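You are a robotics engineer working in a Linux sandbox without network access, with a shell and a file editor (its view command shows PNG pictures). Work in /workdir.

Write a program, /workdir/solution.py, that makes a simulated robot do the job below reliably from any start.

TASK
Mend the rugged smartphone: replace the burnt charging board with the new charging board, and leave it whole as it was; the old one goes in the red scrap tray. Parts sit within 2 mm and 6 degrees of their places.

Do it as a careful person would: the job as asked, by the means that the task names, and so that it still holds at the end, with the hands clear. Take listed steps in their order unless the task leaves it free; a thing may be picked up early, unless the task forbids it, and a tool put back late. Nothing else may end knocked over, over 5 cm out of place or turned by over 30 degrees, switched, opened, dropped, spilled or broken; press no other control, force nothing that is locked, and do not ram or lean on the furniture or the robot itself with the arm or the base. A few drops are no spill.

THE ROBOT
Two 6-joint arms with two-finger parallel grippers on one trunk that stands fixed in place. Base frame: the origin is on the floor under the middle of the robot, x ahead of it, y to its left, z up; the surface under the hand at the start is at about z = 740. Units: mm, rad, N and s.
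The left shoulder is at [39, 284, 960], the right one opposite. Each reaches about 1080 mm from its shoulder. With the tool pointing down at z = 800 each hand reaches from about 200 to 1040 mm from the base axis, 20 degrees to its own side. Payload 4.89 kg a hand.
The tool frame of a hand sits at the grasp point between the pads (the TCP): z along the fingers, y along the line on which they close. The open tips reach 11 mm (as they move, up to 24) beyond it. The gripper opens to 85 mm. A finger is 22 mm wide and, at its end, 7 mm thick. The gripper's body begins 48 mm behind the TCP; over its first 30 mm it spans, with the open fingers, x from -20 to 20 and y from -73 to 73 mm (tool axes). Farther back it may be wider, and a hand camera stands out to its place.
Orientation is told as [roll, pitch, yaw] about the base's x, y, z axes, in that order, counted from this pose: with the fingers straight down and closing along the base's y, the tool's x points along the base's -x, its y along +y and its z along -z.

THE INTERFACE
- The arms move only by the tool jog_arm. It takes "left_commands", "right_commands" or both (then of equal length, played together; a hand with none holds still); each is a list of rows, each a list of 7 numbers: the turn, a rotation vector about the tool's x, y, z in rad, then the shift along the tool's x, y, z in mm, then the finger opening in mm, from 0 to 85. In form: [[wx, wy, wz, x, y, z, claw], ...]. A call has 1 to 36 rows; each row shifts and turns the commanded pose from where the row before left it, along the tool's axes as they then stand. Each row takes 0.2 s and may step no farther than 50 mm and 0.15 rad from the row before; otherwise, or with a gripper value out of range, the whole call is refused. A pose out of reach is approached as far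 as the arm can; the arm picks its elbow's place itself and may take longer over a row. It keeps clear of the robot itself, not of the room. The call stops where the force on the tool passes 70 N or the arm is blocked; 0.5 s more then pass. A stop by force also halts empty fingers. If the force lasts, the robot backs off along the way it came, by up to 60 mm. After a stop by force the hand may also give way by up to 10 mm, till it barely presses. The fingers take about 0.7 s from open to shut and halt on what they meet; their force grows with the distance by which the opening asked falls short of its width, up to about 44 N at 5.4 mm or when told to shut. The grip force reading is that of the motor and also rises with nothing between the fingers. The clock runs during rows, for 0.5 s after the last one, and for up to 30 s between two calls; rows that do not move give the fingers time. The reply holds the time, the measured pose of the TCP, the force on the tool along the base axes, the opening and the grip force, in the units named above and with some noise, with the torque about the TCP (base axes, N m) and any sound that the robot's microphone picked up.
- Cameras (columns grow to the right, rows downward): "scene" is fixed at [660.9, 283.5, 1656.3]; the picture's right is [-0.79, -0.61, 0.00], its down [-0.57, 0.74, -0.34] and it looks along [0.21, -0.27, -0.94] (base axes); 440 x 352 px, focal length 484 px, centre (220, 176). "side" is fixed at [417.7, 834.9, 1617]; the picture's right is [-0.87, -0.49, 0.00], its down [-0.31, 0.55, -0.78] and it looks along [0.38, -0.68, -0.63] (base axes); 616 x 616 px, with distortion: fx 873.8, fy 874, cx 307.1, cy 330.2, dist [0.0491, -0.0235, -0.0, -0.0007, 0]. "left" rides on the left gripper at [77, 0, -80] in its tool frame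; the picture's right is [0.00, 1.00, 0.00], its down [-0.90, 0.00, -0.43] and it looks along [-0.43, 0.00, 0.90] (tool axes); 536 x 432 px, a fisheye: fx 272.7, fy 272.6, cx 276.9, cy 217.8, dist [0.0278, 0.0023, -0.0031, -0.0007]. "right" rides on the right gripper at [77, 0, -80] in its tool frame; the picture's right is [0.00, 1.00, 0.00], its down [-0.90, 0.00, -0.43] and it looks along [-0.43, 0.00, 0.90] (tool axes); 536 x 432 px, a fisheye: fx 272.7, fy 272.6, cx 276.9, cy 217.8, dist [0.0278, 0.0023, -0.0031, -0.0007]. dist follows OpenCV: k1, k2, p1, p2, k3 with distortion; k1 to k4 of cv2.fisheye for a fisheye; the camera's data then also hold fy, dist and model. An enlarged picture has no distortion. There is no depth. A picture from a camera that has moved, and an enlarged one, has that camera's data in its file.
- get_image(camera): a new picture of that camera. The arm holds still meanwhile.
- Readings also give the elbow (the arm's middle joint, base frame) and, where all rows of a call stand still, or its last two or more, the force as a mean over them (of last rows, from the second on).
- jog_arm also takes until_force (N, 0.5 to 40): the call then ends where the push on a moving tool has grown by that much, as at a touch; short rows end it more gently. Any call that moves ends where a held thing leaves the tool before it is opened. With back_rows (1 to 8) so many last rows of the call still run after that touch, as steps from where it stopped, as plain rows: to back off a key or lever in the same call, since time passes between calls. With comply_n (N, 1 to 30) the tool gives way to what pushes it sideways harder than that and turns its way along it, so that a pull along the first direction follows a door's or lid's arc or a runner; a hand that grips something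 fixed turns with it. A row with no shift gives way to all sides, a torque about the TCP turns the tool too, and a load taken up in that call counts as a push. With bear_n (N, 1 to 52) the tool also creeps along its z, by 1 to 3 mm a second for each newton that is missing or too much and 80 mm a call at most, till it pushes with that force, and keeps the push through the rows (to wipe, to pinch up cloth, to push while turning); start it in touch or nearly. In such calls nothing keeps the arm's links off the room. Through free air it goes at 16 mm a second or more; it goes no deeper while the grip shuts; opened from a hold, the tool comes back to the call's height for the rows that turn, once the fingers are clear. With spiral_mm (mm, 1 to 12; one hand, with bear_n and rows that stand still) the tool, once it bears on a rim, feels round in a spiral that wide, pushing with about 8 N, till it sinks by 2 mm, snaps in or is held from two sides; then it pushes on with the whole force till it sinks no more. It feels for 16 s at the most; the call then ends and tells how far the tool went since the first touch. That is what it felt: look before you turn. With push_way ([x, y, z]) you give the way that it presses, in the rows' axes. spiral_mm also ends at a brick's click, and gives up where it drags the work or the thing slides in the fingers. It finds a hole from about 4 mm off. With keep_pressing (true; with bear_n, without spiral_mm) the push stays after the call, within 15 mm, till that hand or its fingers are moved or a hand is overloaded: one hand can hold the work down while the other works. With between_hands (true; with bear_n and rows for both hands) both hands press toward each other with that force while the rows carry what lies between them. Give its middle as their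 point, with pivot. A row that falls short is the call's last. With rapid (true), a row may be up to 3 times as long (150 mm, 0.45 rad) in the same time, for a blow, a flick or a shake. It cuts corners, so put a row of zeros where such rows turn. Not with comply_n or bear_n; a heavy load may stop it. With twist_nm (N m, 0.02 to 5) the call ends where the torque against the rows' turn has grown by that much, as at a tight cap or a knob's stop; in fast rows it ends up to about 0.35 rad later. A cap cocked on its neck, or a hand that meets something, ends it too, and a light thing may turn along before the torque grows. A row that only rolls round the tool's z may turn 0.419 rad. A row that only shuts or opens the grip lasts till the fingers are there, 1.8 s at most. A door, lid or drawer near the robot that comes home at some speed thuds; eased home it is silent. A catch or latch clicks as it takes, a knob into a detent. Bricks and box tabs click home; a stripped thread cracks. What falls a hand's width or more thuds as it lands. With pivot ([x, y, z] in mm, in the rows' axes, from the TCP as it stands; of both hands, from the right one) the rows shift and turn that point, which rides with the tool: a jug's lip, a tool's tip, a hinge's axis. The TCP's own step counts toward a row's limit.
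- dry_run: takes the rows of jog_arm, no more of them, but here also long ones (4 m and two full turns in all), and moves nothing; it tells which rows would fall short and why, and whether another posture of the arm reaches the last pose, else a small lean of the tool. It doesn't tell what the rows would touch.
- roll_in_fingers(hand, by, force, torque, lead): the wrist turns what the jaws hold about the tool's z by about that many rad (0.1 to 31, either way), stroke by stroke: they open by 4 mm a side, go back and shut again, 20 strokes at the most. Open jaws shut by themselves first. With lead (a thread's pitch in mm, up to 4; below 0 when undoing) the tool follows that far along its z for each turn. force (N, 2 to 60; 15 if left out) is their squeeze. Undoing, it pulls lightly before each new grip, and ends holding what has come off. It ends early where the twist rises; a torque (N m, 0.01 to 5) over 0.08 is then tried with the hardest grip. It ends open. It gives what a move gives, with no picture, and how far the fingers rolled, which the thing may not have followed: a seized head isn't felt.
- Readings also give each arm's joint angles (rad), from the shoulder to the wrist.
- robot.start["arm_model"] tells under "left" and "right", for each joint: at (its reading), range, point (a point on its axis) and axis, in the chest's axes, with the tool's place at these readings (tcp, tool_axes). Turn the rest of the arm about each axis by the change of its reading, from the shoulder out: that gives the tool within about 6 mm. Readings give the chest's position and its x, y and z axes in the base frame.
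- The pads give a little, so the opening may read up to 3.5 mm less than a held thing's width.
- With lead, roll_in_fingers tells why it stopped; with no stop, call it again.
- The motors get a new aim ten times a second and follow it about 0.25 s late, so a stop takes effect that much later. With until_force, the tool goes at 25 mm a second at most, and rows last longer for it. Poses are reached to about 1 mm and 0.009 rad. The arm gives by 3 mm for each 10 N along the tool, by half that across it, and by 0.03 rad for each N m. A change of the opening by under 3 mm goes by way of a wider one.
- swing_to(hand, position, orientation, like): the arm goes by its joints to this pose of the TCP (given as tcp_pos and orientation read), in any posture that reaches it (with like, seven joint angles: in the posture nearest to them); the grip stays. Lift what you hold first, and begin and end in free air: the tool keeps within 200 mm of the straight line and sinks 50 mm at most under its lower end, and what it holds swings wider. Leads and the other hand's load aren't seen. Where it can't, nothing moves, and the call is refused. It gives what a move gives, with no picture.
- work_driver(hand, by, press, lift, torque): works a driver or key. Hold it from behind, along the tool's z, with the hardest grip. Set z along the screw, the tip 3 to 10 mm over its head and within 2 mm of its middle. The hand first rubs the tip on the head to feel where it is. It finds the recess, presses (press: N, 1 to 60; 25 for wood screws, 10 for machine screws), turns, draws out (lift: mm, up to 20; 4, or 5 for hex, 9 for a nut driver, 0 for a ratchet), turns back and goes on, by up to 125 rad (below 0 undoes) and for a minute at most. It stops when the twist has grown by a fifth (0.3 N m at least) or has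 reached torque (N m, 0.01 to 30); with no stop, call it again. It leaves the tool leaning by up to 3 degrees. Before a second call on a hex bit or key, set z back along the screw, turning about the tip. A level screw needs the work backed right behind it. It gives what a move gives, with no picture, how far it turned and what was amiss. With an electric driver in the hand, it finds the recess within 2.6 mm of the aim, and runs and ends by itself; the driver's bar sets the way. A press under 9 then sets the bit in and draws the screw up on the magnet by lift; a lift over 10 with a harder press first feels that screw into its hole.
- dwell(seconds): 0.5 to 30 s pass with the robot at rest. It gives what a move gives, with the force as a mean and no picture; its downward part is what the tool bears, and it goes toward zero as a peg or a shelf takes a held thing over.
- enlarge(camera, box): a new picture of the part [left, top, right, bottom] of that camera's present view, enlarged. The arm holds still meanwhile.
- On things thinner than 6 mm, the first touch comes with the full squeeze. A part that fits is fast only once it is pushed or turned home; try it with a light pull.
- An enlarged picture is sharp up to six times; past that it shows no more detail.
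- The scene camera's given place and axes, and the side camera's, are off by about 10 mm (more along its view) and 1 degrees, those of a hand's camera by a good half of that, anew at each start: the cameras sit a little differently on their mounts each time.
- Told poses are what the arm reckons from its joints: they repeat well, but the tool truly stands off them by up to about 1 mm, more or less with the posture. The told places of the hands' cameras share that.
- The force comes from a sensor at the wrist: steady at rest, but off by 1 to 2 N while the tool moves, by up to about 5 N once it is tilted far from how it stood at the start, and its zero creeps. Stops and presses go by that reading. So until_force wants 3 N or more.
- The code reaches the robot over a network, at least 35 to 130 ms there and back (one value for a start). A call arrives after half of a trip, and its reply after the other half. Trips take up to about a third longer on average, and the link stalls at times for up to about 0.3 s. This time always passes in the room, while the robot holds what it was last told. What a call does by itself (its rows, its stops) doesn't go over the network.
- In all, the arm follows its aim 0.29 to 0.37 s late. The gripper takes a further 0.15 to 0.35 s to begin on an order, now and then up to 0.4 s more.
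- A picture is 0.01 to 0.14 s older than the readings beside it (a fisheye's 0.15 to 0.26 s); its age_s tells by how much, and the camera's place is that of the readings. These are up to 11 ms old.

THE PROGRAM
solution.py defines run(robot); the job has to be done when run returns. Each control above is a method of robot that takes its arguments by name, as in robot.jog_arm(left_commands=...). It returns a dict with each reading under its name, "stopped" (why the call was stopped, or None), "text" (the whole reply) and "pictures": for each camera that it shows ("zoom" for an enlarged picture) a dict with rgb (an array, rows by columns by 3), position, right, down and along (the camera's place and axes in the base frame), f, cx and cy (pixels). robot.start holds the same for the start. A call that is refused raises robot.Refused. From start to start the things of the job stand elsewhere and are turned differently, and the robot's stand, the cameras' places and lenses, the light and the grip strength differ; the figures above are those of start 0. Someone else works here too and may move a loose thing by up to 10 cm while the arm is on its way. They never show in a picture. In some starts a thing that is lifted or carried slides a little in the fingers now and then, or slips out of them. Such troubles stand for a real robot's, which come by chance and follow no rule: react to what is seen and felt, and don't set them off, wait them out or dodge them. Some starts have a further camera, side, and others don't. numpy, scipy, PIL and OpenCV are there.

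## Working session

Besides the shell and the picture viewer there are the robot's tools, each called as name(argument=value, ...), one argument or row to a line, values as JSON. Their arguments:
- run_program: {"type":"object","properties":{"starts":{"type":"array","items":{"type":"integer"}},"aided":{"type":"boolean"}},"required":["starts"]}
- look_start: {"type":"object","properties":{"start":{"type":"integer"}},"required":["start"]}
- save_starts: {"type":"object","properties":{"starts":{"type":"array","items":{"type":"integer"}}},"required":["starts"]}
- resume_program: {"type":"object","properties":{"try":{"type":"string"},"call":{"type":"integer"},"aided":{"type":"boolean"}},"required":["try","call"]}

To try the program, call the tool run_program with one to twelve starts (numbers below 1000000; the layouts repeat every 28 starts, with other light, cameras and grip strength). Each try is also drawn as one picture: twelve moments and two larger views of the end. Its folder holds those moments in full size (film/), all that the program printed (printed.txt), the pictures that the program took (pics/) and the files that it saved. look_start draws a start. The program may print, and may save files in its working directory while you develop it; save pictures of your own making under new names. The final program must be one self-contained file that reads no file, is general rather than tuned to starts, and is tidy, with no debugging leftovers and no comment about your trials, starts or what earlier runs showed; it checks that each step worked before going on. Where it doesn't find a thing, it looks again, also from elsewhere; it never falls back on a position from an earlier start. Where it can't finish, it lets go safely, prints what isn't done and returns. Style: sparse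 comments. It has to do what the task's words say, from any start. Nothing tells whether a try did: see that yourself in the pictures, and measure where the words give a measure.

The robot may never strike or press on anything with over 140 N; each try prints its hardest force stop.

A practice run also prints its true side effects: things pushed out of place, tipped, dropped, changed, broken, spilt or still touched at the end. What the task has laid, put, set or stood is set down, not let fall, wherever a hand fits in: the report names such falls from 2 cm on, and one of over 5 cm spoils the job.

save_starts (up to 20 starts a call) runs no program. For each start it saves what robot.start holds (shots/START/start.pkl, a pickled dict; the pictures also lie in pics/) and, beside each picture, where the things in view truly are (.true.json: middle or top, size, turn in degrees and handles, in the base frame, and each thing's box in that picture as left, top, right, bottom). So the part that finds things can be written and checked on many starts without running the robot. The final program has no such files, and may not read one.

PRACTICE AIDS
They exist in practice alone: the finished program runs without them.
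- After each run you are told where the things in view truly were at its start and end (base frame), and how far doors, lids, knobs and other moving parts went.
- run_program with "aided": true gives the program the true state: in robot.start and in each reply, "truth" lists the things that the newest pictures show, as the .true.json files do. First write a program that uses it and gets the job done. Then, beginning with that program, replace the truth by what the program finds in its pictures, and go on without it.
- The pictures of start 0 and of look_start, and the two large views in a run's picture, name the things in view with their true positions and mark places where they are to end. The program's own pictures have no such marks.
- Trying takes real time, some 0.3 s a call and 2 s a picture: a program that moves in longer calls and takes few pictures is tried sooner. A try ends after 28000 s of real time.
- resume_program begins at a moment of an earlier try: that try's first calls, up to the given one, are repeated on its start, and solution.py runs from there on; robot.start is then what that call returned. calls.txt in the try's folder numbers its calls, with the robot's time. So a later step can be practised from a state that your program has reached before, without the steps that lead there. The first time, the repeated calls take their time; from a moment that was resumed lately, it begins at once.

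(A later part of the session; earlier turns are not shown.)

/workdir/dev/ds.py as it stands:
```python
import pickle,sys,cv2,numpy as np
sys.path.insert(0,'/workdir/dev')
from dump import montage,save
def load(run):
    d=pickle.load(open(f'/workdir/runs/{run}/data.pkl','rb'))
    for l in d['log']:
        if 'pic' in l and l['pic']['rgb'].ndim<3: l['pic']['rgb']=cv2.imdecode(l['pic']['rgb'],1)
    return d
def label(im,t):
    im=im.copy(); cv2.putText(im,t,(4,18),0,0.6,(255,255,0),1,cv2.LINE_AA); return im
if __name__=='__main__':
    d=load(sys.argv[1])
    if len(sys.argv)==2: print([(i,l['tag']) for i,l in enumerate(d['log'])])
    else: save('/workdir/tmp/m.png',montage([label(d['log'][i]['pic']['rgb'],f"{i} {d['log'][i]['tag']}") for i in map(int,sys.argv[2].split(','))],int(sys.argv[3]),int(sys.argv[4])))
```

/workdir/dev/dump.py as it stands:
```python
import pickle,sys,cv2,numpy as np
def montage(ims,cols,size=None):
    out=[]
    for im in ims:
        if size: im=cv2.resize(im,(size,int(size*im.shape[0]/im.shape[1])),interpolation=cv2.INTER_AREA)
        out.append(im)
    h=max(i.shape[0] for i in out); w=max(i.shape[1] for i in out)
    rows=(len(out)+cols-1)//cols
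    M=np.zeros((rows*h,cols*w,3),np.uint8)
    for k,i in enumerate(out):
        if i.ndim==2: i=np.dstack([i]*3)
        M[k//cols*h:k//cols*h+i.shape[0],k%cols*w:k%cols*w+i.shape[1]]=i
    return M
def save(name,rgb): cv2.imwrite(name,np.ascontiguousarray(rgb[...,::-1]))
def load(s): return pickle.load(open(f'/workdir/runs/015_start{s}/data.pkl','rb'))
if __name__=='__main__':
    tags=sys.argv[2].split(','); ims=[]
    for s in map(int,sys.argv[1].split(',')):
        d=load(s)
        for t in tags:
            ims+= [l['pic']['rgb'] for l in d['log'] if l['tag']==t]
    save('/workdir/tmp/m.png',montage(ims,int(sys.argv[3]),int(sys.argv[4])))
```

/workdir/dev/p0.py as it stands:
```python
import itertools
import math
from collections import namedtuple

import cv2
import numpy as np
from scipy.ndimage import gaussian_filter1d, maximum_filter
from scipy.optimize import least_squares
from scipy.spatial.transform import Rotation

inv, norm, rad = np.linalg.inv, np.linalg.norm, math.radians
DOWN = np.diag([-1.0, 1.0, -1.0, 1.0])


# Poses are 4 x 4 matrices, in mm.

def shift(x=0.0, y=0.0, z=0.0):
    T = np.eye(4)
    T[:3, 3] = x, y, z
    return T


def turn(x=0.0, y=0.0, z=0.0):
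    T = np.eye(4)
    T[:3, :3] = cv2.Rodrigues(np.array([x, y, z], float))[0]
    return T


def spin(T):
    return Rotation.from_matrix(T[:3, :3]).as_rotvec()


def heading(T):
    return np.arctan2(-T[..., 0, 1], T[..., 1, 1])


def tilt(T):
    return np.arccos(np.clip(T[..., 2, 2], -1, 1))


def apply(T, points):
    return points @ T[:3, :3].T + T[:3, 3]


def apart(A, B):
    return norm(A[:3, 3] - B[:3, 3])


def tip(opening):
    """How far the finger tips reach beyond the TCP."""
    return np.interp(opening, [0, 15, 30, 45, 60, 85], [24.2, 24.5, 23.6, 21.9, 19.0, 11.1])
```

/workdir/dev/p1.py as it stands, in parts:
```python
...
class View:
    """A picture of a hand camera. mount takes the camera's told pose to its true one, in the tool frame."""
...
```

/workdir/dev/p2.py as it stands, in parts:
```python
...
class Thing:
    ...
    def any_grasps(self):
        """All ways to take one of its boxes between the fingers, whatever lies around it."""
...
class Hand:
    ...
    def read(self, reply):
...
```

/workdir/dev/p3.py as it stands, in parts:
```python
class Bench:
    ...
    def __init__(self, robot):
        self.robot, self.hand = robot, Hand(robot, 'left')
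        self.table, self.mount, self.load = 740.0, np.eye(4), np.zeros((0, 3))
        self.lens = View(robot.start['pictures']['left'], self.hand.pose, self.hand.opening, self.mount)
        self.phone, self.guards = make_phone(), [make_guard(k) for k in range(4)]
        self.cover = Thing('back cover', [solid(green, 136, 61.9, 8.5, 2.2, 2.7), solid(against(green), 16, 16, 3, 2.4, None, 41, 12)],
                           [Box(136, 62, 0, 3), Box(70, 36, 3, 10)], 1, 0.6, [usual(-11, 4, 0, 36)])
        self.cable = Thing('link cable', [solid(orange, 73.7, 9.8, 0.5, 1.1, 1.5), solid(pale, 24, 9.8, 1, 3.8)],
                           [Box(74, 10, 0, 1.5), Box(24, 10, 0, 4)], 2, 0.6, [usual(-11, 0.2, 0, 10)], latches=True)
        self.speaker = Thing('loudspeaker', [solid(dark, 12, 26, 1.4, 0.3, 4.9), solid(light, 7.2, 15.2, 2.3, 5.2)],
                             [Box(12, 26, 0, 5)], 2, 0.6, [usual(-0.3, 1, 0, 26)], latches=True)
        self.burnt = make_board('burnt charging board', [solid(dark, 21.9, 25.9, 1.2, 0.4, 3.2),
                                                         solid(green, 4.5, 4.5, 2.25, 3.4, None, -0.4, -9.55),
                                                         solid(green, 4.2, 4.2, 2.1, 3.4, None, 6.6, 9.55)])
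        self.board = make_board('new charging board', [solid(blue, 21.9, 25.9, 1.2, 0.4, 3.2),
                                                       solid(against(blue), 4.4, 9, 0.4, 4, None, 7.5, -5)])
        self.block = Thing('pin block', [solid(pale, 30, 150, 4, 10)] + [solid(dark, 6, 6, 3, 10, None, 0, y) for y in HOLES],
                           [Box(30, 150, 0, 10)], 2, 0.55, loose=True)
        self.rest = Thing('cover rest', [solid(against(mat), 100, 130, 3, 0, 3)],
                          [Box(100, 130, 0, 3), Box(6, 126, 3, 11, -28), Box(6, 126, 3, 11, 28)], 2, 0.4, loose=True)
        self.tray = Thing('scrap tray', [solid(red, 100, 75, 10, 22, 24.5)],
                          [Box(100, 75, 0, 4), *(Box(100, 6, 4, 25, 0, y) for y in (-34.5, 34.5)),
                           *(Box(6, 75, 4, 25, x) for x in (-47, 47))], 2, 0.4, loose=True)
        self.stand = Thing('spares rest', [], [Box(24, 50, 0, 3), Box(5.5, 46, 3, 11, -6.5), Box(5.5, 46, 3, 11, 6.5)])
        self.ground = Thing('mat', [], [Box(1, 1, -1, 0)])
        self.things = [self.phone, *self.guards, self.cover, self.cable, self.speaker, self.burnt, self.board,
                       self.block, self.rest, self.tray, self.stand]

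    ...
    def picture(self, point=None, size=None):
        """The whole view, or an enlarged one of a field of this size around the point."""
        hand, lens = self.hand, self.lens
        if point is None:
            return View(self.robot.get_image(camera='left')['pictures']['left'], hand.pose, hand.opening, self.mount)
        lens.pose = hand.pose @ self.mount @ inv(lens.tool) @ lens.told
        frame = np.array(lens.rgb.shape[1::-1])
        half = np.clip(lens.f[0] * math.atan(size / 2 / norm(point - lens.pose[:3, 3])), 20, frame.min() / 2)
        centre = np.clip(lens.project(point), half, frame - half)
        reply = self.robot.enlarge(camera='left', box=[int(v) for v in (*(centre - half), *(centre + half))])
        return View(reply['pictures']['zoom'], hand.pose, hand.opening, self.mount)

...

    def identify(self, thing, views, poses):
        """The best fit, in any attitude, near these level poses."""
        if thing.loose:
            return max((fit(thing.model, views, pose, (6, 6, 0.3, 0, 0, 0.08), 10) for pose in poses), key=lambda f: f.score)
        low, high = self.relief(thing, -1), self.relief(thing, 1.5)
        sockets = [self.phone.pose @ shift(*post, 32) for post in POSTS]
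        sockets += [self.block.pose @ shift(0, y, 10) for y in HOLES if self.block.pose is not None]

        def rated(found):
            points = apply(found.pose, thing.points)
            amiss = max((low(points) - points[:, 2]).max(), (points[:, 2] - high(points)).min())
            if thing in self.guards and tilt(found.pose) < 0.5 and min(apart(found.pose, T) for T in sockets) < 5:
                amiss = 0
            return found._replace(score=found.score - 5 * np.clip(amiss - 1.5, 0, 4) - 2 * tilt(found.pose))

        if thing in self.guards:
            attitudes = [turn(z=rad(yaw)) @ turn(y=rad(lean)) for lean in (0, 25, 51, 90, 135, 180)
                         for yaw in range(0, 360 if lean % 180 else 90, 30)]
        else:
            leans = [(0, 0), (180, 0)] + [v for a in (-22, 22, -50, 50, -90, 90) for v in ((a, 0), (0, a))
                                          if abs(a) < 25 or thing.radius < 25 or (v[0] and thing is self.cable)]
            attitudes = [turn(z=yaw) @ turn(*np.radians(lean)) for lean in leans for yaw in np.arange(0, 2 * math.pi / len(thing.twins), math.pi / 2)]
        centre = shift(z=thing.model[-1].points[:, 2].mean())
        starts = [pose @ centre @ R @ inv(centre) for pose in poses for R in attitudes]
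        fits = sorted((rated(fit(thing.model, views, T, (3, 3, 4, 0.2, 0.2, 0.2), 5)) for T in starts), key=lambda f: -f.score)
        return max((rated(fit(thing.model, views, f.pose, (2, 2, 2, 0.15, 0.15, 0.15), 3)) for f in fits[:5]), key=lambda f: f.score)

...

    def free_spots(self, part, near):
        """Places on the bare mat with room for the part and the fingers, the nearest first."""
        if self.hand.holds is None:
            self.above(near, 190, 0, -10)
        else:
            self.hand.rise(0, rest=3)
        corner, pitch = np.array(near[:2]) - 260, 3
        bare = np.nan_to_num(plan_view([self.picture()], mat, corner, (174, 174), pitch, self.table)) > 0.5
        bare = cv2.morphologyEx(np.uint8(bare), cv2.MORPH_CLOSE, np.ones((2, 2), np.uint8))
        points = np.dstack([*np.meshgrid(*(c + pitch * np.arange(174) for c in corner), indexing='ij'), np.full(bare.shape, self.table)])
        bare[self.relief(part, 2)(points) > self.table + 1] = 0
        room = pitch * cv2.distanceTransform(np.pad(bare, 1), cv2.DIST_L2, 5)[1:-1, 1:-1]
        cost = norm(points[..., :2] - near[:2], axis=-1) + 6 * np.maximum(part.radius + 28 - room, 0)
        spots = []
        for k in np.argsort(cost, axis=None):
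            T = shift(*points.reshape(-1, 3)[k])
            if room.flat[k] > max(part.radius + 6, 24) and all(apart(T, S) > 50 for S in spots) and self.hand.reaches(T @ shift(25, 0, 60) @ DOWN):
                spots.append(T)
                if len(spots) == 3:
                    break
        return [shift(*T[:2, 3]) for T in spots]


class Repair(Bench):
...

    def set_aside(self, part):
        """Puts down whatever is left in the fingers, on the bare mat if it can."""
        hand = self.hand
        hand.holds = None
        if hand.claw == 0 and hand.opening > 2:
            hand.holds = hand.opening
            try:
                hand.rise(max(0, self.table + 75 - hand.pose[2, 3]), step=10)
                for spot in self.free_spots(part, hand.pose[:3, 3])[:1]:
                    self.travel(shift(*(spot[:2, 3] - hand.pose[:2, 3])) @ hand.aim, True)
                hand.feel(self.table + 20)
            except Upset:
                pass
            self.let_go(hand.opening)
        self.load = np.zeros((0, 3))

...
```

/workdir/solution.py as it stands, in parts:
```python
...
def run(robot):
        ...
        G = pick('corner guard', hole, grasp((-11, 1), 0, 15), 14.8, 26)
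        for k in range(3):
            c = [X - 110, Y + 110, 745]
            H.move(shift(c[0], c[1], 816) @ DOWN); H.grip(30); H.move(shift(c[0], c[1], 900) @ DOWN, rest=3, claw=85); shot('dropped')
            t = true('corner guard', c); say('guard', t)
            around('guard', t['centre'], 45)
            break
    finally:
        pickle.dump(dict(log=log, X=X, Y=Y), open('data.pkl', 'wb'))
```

```bash
cd /workdir; python3 -c "
import sys; sys.path.insert(0,'dev')
from ds import *
d=load('022_start7')
for t in d['truth']: print(t)
import pickle
s=pickle.load(open('shots/0/start.pkl','rb'))
print(s.keys()); print(s['text'][:1500] if 'text' in s else '')
"; cat runs/022_start7/printed.txt | head -20; cat runs/020_start1/notes.txt | tail -20
```

```text
down charging board 289.5 [789.5, 99.9, 787.4] [0.5, -0.8, 1.7] 26.0 the force on the tool change  1 [ 0.  -0.4  1.6]
down charging board 297.8 [789.7, 100.0, 787.6] [0.4, -0.8, 1.0] 26.0 the force on the tool change  4 [ 0.2 -0.3  1.8]
down charging board 303.9 [789.8, 100.5, 788.1] [0.0, -0.7, 1.3] 26.0 the force on the tool change  2 [0.3 0.2 2.3]
down charging board 308.0 [789.7, 100.2, 787.9] [0.1, -0.9, 1.1] 26.0 the force on the tool change  0 [ 0.2 -0.1  2.1]
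down charging board 315.3 [790.0, 100.0, 787.7] [0.0, -0.4, 1.8] 26.0 the force on the tool change  3 [ 0.5 -0.3  1.9]
grip loudspeaker 327.0 [827.8, 244.9, 765.3] [-0.1, -0.5, 1.4] 26.0   0 [ 0.4 -0.1  0.1] 
down loudspeaker 338.6 [794.6, 99.5, 789.0] [0.3, -2.1, -0.1] 26.0 the force on the tool change ['snap'] 1 [ 0.1 -0.4  0. ]
grip link cable 351.3 [829.6, 199.9, 764.4] [-0.4, -0.3, 1.2] 9.9   1 [-0.3 -0.1 -0.5] 
down link cable 361.6 [829.6, 94.4, 789.4] [0.1, -0.6, 0.8] 9.9 the force on the tool change ['snap'] 0 [ 0.  -0.5  0.3]
grip back cover 376.8 [796.8, 344.7, 778.8] [-0.6, -0.7, 0.7] 35.9   2 [-0.1 -0.3  0.7] 
!! LOST 383.3 [825.5, 171.1, 815.1] [-0.7, 0.4, -0.2] 0.0 the held thing left the tool 
    387.0 [796.6, 80.1, 949.8] [-0.1, -0.6, 0.4] 85.3   charging board [788.0, 100.0, 762.0] -90.0 0 [760.0, 765.0]
    387.0 [796.6, 80.1, 949.8] [-0.1, -0.6, 0.4] 85.3   back cover [818.0, 220.0, 745.0] -94.0 0 [740.0, 750.0]
    387.0 [796.6, 80.1, 949.8] [-0.1, -0.6, 0.4] 85.3   loudspeaker [784.0, 100.0, 766.0] -90.0 0 [764.0, 769.0]
    387.0 [796.6, 80.1, 949.8] [-0.1, -0.6, 0.4] 85.3   link cable [830.0, 95.0, 767.0] -90.0 0 [765.0, 769.0]
    387.0 [796.6, 80.1, 949.8] [-0.1, -0.6, 0.4] 85.3   corner guard [872.0, -70.0, 751.0] -90.0 0 [744.0, 759.0]
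    387.0 [796.6, 80.1, 949.8] [-0.1, -0.6, 0.4] 85.3   corner guard [872.0, -29.0, 751.0] -105.0 0 [744.0, 759.0]
    387.0 [796.6, 80.1, 949.8] [-0.1, -0.6, 0.4] 85.3   corner guard [872.0, -149.0, 751.0] -120.0 0 [744.0, 759.0]
    387.0 [796.6, 80.1, 949.8] [-0.1, -0.6, 0.4] 85.3   corner guard [872.0, -110.0, 751.0] -105.0 0 [744.0, 759.0]
    387.0 [796.6, 80.1, 949.8] [-0.1, -0.6, 0.4] 85.3   burnt charging board [957.0, -68.0, 746.0] -105.0 0 [744.0, 749.0]Traceback (most recent call last):
  File "<string>", line 5, in <module>
    for t in d['truth']: print(t)
             ~^^^^^^^^^
KeyError: 'truth'
```

```bash
cd /workdir; python3 -c "
import sys; sys.path.insert(0,'dev')
from ds import *
d=load('019_start0')
for t in d['truth']: print(t)
import pickle
s=pickle.load(open('shots/0/start.pkl','rb'))
print(s.keys()); print(s['text'][:600] if 'text' in s else '')
"
```

```text
{'name': 'charging board', 'centre': [736.0, -25.0, 753.0], 'size': [26.0, 22.0, 5.0], 'yaw': -55.0, 'tilt': 0, 'foot_top_z': [751.0, 756.0]}
{'name': 'back cover', 'centre': [787.0, 100.0, 774.0], 'size': [62.0, 136.0, 10.0], 'yaw': -90.0, 'tilt': 0, 'foot_top_z': [769.0, 779.0]}
{'name': 'rugged phone frame', 'centre': [787.0, 100.0, 763.0], 'size': [62.0, 136.0, 18.0], 'yaw': -90.0, 'tilt': 0, 'foot_top_z': [754.0, 772.0]}
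{'name': 'camera module', 'centre': [828.0, 112.0, 768.0], 'size': [14.0, 14.0, 9.0], 'yaw': -90.0, 'tilt': 0, 'foot_top_z': [763.0, 772.0]}
{'name': 'corner guard', 'centre': [847.0, 123.0, 774.0], 'size': [15.0, 15.0, 15.0], 'yaw': -90.0, 'tilt': 0, 'foot_top_z': [766.0, 781.0]}
{'name': 'corner guard', 'centre': [847.0, 77.0, 774.0], 'size': [15.0, 15.0, 15.0], 'yaw': -90.0, 'tilt': 0, 'foot_top_z': [766.0, 781.0]}
{'name': 'corner guard', 'centre': [727.0, 123.0, 774.0], 'size': [15.0, 15.0, 15.0], 'yaw': -90.0, 'tilt': 0, 'foot_top_z': [766.0, 781.0]}
{'name': 'corner guard', 'centre': [727.0, 77.0, 774.0], 'size': [15.0, 15.0, 15.0], 'yaw': -90.0, 'tilt': 0, 'foot_top_z': [766.0, 781.0]}
{'name': 'red scrap tray', 'top': [912.0, -70.0, 744.0], 'size': [94.0, 69.0], 'yaw': -90.0}
{'name': 'spares rest', 'centre': [736.0, -25.0, 745.0], 'size': [50.0, 24.0, 11.0], 'yaw': -55.0, 'tilt': 0, 'foot_top_z': [740.0, 751.0]}
{'name': 'yellow lead', 'centre': [681.0, -467.0, 742.0], 'corners': [[779.0, -492.0, 744.0], [781.0, -444.0, 744.0], [601.0, -449.0, 742.0], [604.0, -486.0, 742.0]], 'top_z': 744.0}
{'name': 'pin block', 'centre': [822.0, -90.0, 745.0], 'size': [150.0, 30.0, 10.0], 'yaw': -90.0, 'tilt': 0, 'foot_top_z': [740.0, 750.0]}
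{'name': 'cover rest', 'centre': [747.0, 345.0, 745.0], 'size': [130.0, 100.0, 11.0], 'yaw': -90.0, 'tilt': 0, 'foot_top_z': [740.0, 751.0]}
{'name': 'yellow small plug', 'centre': [799.0, -444.0, 744.0], 'size': [13.0, 8.0, 38.0], 'yaw': -90.0, 'tilt': 90, 'foot_top_z': [740.0, 748.0]}
{'name': 'yellow wide plug', 'centre': [799.0, -492.0, 744.0], 'size': [16.0, 9.0, 43.0], 'yaw': -90.0, 'tilt': 90, 'foot_top_z': [740.0, 749.0]}
dict_keys(['stopped', 'text', 'time_s', 'left_tcp_pos', 'left_orientation', 'left_force', 'left_moment', 'left_opening', 'left_gripper_force', 'left_joint angles', 'left_elbow', 'right_tcp_pos', 'right_orientation', 'right_force', 'right_moment', 'right_opening', 'right_gripper_force', 'right_joint angles', 'right_elbow', 'chest position', 'chest axes', 'pictures', 'arm_model'])
time_s: 0.0
left_tcp_pos: [517.8, 214.5, 1057.2]
left_orientation: [0.0, 0.0, 0.0]
left_force: [0.0, 0.0, 0.0]
left_moment: [0.0, 0.0, 0.0]
left_opening: 85.3
left_gripper_force: 0.1
left_joint angles: [0.152, 0.002, 0.0, 1.789, 1.792, 1.571, 0.15]
left_elbow: [59.9, 412.9, 1385.0]
right_tcp_pos: [572.6, -227.4, 1027.1]
right_orientation: [0.0, 0.0, 0.002]
right_force: [0.0, 0.0, 0.0]
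right_moment: [0.0, 0.0, 0.0]
right_opening: 85.3
right_gripper_force: 0.2
right_joint angles: [0.112, 0.131, 0.0, 1.73, 1.862, 1.571, 0.112]
right_elbow: [114.0, -407.0, 1380.9]
chest position: [0.1, -0.1, 960.2
```

```bash
cd /workdir; cat > dev/h.py <<'EOF'


# ---------------- development harness ----------------
import os, pickle, time, traceback, zlib
_run = run
np.set_printoptions(precision=2, suppress=True, linewidth=220)
NAMES = {'corner guard': 'corner guard', 'back cover': 'back cover', 'link cable': 'link cable', 'loudspeaker': 'loudspeaker',
         'burnt charging board': 'burnt charging board', 'new charging board': 'charging board', 'pin block': 'pin block',
         'cover rest': 'cover rest', 'scrap tray': 'red scrap tray', 'phone': 'rugged phone frame'}
S = dict(depth=0, t=0.0, truth=[], calls=0, log=[], tag='', drops=0, carries=0)
NOTES = open('notes.txt', 'w')


def say(*a):
    print(f"{S['calls']:4d} {S['t']:6.1f} " + '  ' * S['depth'], *a, file=NOTES, flush=True)


def brief(v):
    if isinstance(v, Thing): return v.name
    if isinstance(v, Grasp): return f'G({brief(v.pose @ DOWN)} w{v.width:.0f} {v.worth:.2f})'
    if isinstance(v, Place): return f'P({v.base.name})'
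    if isinstance(v, Fit): return f'F({brief(v.pose)} sh{v.share:.2f} sc{v.score:.0f})'
    if isinstance(v, View): return 'V'
    if isinstance(v, np.ndarray) and v.shape == (4, 4):
        if v[2, 2] < -0.6 and False: v = v @ DOWN
        return '[%.1f %.1f %.1f|%.0f %.0f %.0f]' % (*v[:3, 3], *np.degrees(spin(v)))
    if isinstance(v, np.ndarray): return str(v.round(1).tolist())
    if isinstance(v, (list, tuple)): return '(' + ' '.join(brief(x) for x in v[:4]) + ('..' if len(v) > 4 else '') + ')'
    if isinstance(v, float): return f'{v:.2f}'
    return str(v)


def versus(thing, pose):
    name = NAMES.get(thing.name.rstrip(' 1234'))
    c = apply(pose, (thing.points.min(0) + thing.points.max(0)) / 2)
    cands = [t for t in S['truth'] if t['name'] == name]
    if not cands: return ''
    t = min(cands, key=lambda t: norm(np.subtract(t.get('centre', t.get('top'))[:2], c[:2])))
    e = c - t.get('centre', t.get('top'))
    if 'centre' not in t or name == 'rugged phone frame': e[2] = 0
    return f" {'!!' if norm(e) > 2 else ''}err {e.round(1).tolist()} true {t.get('centre', t.get('top'))} yaw {t['yaw'] + 90} tilt {t.get('tilt')} (mine {math.degrees(heading(pose)):.0f} {math.degrees(tilt(pose)):.0f})"


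class Proxy:
    def __init__(self, robot):
        self.robot, self.start, self.Refused = robot, robot.start, robot.Refused

    def __getattr__(self, name):
        def call(*a, **k):
            r = getattr(self.robot, name)(*a, **k)
            S['calls'] += 1
            S['t'] = r.get('time_s', S['t'])
            if name in ('get_image', 'enlarge'):
                S['truth'] = r.get('truth', [])
            heard = [l for l in r.get('text', '').split('\n') if l.startswith('heard')]
            if r.get('stopped') or heard:
                say('.', str(r.get('stopped')).split(': ')[-1][:60], heard or '', r['left_tcp_pos'], r['left_force'], r['left_opening'])
            return r
        return call


def traced(cls, name, quiet=False):
    f = getattr(cls, name)

    def g(self, *a, **k):
        if not quiet: say(f'> {name}', *map(brief, a))
        S['depth'] += 1
        t0 = time.process_time()
        old, S['tag'] = S['tag'], f'{name} {a[0].name}' if a and isinstance(a[0], Thing) else S['tag']
        try:
            r = f(self, *a, **k)
        except BaseException as e:
            say('x', name, repr(e))
            raise
        finally:
            S['depth'] -= 1
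            S['tag'] = old
        extra = ''
        if a and isinstance(a[0], Thing):
            if name in ('glance', 'examine', 'find', 'locate') and a[0].pose is not None: extra = brief(a[0].pose) + versus(a[0], a[0].pose)
            if name == 'in_hand': extra = 'moved ' + brief(a[1].pose @ inv(r.pose)) + versus(a[0], self.hand.pose @ inv(r.pose))
            if name == 'identify': extra = versus(a[0], r.pose)
        if name == 'gauge' and r: extra = f'table {self.table:.1f} mount {self.mount[:3, 3]} {np.degrees(spin(self.mount))} ' + brief(self.phone.pose) + versus(self.phone, self.phone.pose)
        dt = time.process_time() - t0
        say(f'< {name}', a[0].name if quiet and a and isinstance(a[0], Thing) else '', brief(r) if r is not None else '', extra, f'cpu {dt:.1f}' if dt > 1 else '')
        return r
    setattr(cls, name, g)


for _n in ('gauge', 'examine', 'find', 'bring', 'deliver', 'pick', 'press', 'set_aside'):
    if hasattr(Repair, _n): traced(Repair, _n)
for _n in ('glance', 'identify', 'in_hand', 'plan', 'free_spots'):
    if hasattr(Repair, _n): traced(Repair, _n, True)

_fit = fit
def fit(model, views, pose, freedom, reach=4.0, axes=np.eye(4)):
    r = _fit(model, views, pose, freedom, reach, axes)
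    if S['tag'].split(' ')[0] in ('glance', 'in_hand'): say('fit', brief(r))
    return r

_View = View.__init__
def _init(self, picture, tool, opening, mount):
    _View(self, picture, tool, opening, mount)
    pic = dict(picture); pic['rgb'] = cv2.imencode('.png', pic['rgb'])[1]
    S['log'].append(dict(tag=f"{S['calls']} {S['tag']}", pic=pic, T=tool.copy(), opening=opening, mount=mount.copy(), truth=S['truth']))
View.__init__ = _init

_travel = Repair.travel
def _drop(self, goal, stay_up=False, **options):
    hand = self.hand
    if hand.holds is not None and S['tag'].startswith('deliver'):
        S['carries'] += 1
        name = S['tag'][8:]
        if S['drops'] < MOST and S['rng'].random() < CHANCE.get(name.rstrip(' 1234'), 0):
            S['drops'] += 1
            real = hand.play
            def play(rows, **k):
                i = int(S['rng'].integers(0, max(1, len(rows) - 5)))
                say('#### DROP', name, 'row', i, 'of', len(rows))
                rows = rows[:i] + [r[:6] + [min(85.0, hand.holds + 12)] for r in rows[i:i + 5]]
                hand.holds = None
                real(rows)
                real([[0.0] * 7])
                raise Upset
            hand.play = play
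            try:
                return _travel(self, goal, stay_up, **options)
            finally:
                del hand.play
    return _travel(self, goal, stay_up, **options)
Repair.travel = _drop


def run(robot):
    S['rng'] = np.random.default_rng(zlib.crc32(robot.start['pictures']['left']['rgb'].tobytes()) + SEED)
    try:
        _run(Proxy(robot))
    except BaseException:
        say(traceback.format_exc())
        print(traceback.format_exc()[-700:])
    finally:
        print('calls', S['calls'], 't', S['t'], 'cpu', round(time.process_time()), 'drops', S['drops'])
        pickle.dump(dict(log=S['log']), open('data.pkl', 'wb'))
EOF
cat > dev/mk.sh <<'EOF'
#!/bin/bash
# mk.sh final | mk.sh [MOST] [CHANCE dict] [SEED]
cd /workdir
{ cat dev/p0.py; cat dev/p1.py; echo; cat dev/p2.py; echo; cat dev/p3.py; } > tmp/plain.py
if [ "$1" = final ]; then cp tmp/plain.py solution.py; else
{ cat tmp/plain.py; echo; echo "MOST, CHANCE, SEED = ${1:-0}, ${2:-{\}}, ${3:-0}"; cat dev/h.py; } > solution.py; fi
python3 -m py_compile solution.py && wc -l solution.py
EOF
chmod +x dev/mk.sh; dev/mk.sh; grep -n "^MOST" solution.py; cd tmp; python3 -c "
import pickle,time
exec(open('plain.py').read())
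class R: start=pickle.load(open('../shots/0/start.pkl','rb'))
t=time.time(); j=Repair(R); print(time.time()-t)
for p in (j.guards[0], j.cover, j.cable, j.speaker, j.board):
    t=time.time(); g=p.any_grasps(); print(p.name,len(g),time.time()-t)
"
```

```text
1123 solution.py
980:MOST, CHANCE, SEED = 0, {}, 0
0.016160249710083008
corner guard 1 63084 0.894284725189209
back cover 36116 3.177471876144409
link cable 108496 1.2809395790100098
loudspeaker 83624 0.8858261108398438
new charging board 69182 0.782646894454956
```

run_program(
  starts=[0],
  aided=true,
)

```text
start 0: the program ran to its end; ended at 1132 s after 595 calls; force stops 0; side effects: none; picture: runs/023_start0/film.png
truly, at the start (base frame, mm): charging board middle [736.0, -25.0, 753.0], turned -55.0 degrees; back cover middle [787.0, 100.0, 774.0], turned -90.0 degrees; rugged phone frame middle [787.0, 100.0, 763.0], turned -90.0 degrees; camera module middle [828.0, 112.0, 768.0], turned -90.0 degrees; corner guard middle [847.0, 123.0, 774.0], turned -90.0 degrees; corner guard middle [847.0, 77.0, 774.0], turned -90.0 degrees; corner guard middle [727.0, 123.0, 774.0], turned -90.0 degrees; corner guard middle [727.0, 77.0, 774.0], turned -90.0 degrees; red scrap tray top [912.0, -70.0, 744.0], turned -90.0 degrees; spares rest middle [736.0, -25.0, 745.0], turned -55.0 degrees; yellow lead middle [681.0, -467.0, 742.0]; pin block middle [822.0, -90.0, 745.0], turned -90.0 degrees; cover rest middle [747.0, 345.0, 745.0], turned -90.0 degrees; yellow small plug middle [799.0, -444.0, 744.0], turned -90.0 degrees; yellow wide plug middle [799.0, -492.0, 744.0], turned -90.0 degrees
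truly, at the end (base frame, mm): phone battery middle [781.0, 99.0, 761.0], turned -90.0 degrees; charging board middle [738.0, 100.0, 762.0], turned -90.0 degrees; back cover middle [787.0, 100.0, 774.0], turned -90.0 degrees; rugged phone frame middle [787.0, 100.0, 763.0], turned -90.0 degrees; main board middle [826.0, 100.0, 761.0], turned -90.0 degrees; camera module middle [828.0, 112.0, 768.0], turned -90.0 degrees; loudspeaker middle [734.0, 100.0, 766.0], turned -91.0 degrees; link cable middle [780.0, 95.0, 767.0], turned -90.0 degrees; corner guard middle [847.0, 123.0, 774.0], turned -90.0 degrees; corner guard middle [847.0, 77.0, 774.0], turned -90.0 degrees; corner guard middle [727.0, 123.0, 774.0], turned -90.0 degrees; corner guard middle [727.0, 77.0, 774.0], turned -90.0 degrees; red scrap tray top [912.0, -70.0, 744.0], turned -90.0 degrees; spares rest middle [736.0, -25.0, 745.0], turned -55.0 degrees; scrap tray middle [912.0, -70.0, 752.0], turned -90.0 degrees; pin block middle [822.0, -91.0, 745.0], turned -90.0 degrees
Done: the new charging board is in, the phone is closed and the burnt board is in the scrap tray.
calls 595 t 1132.1 cpu 61 drops 0
```

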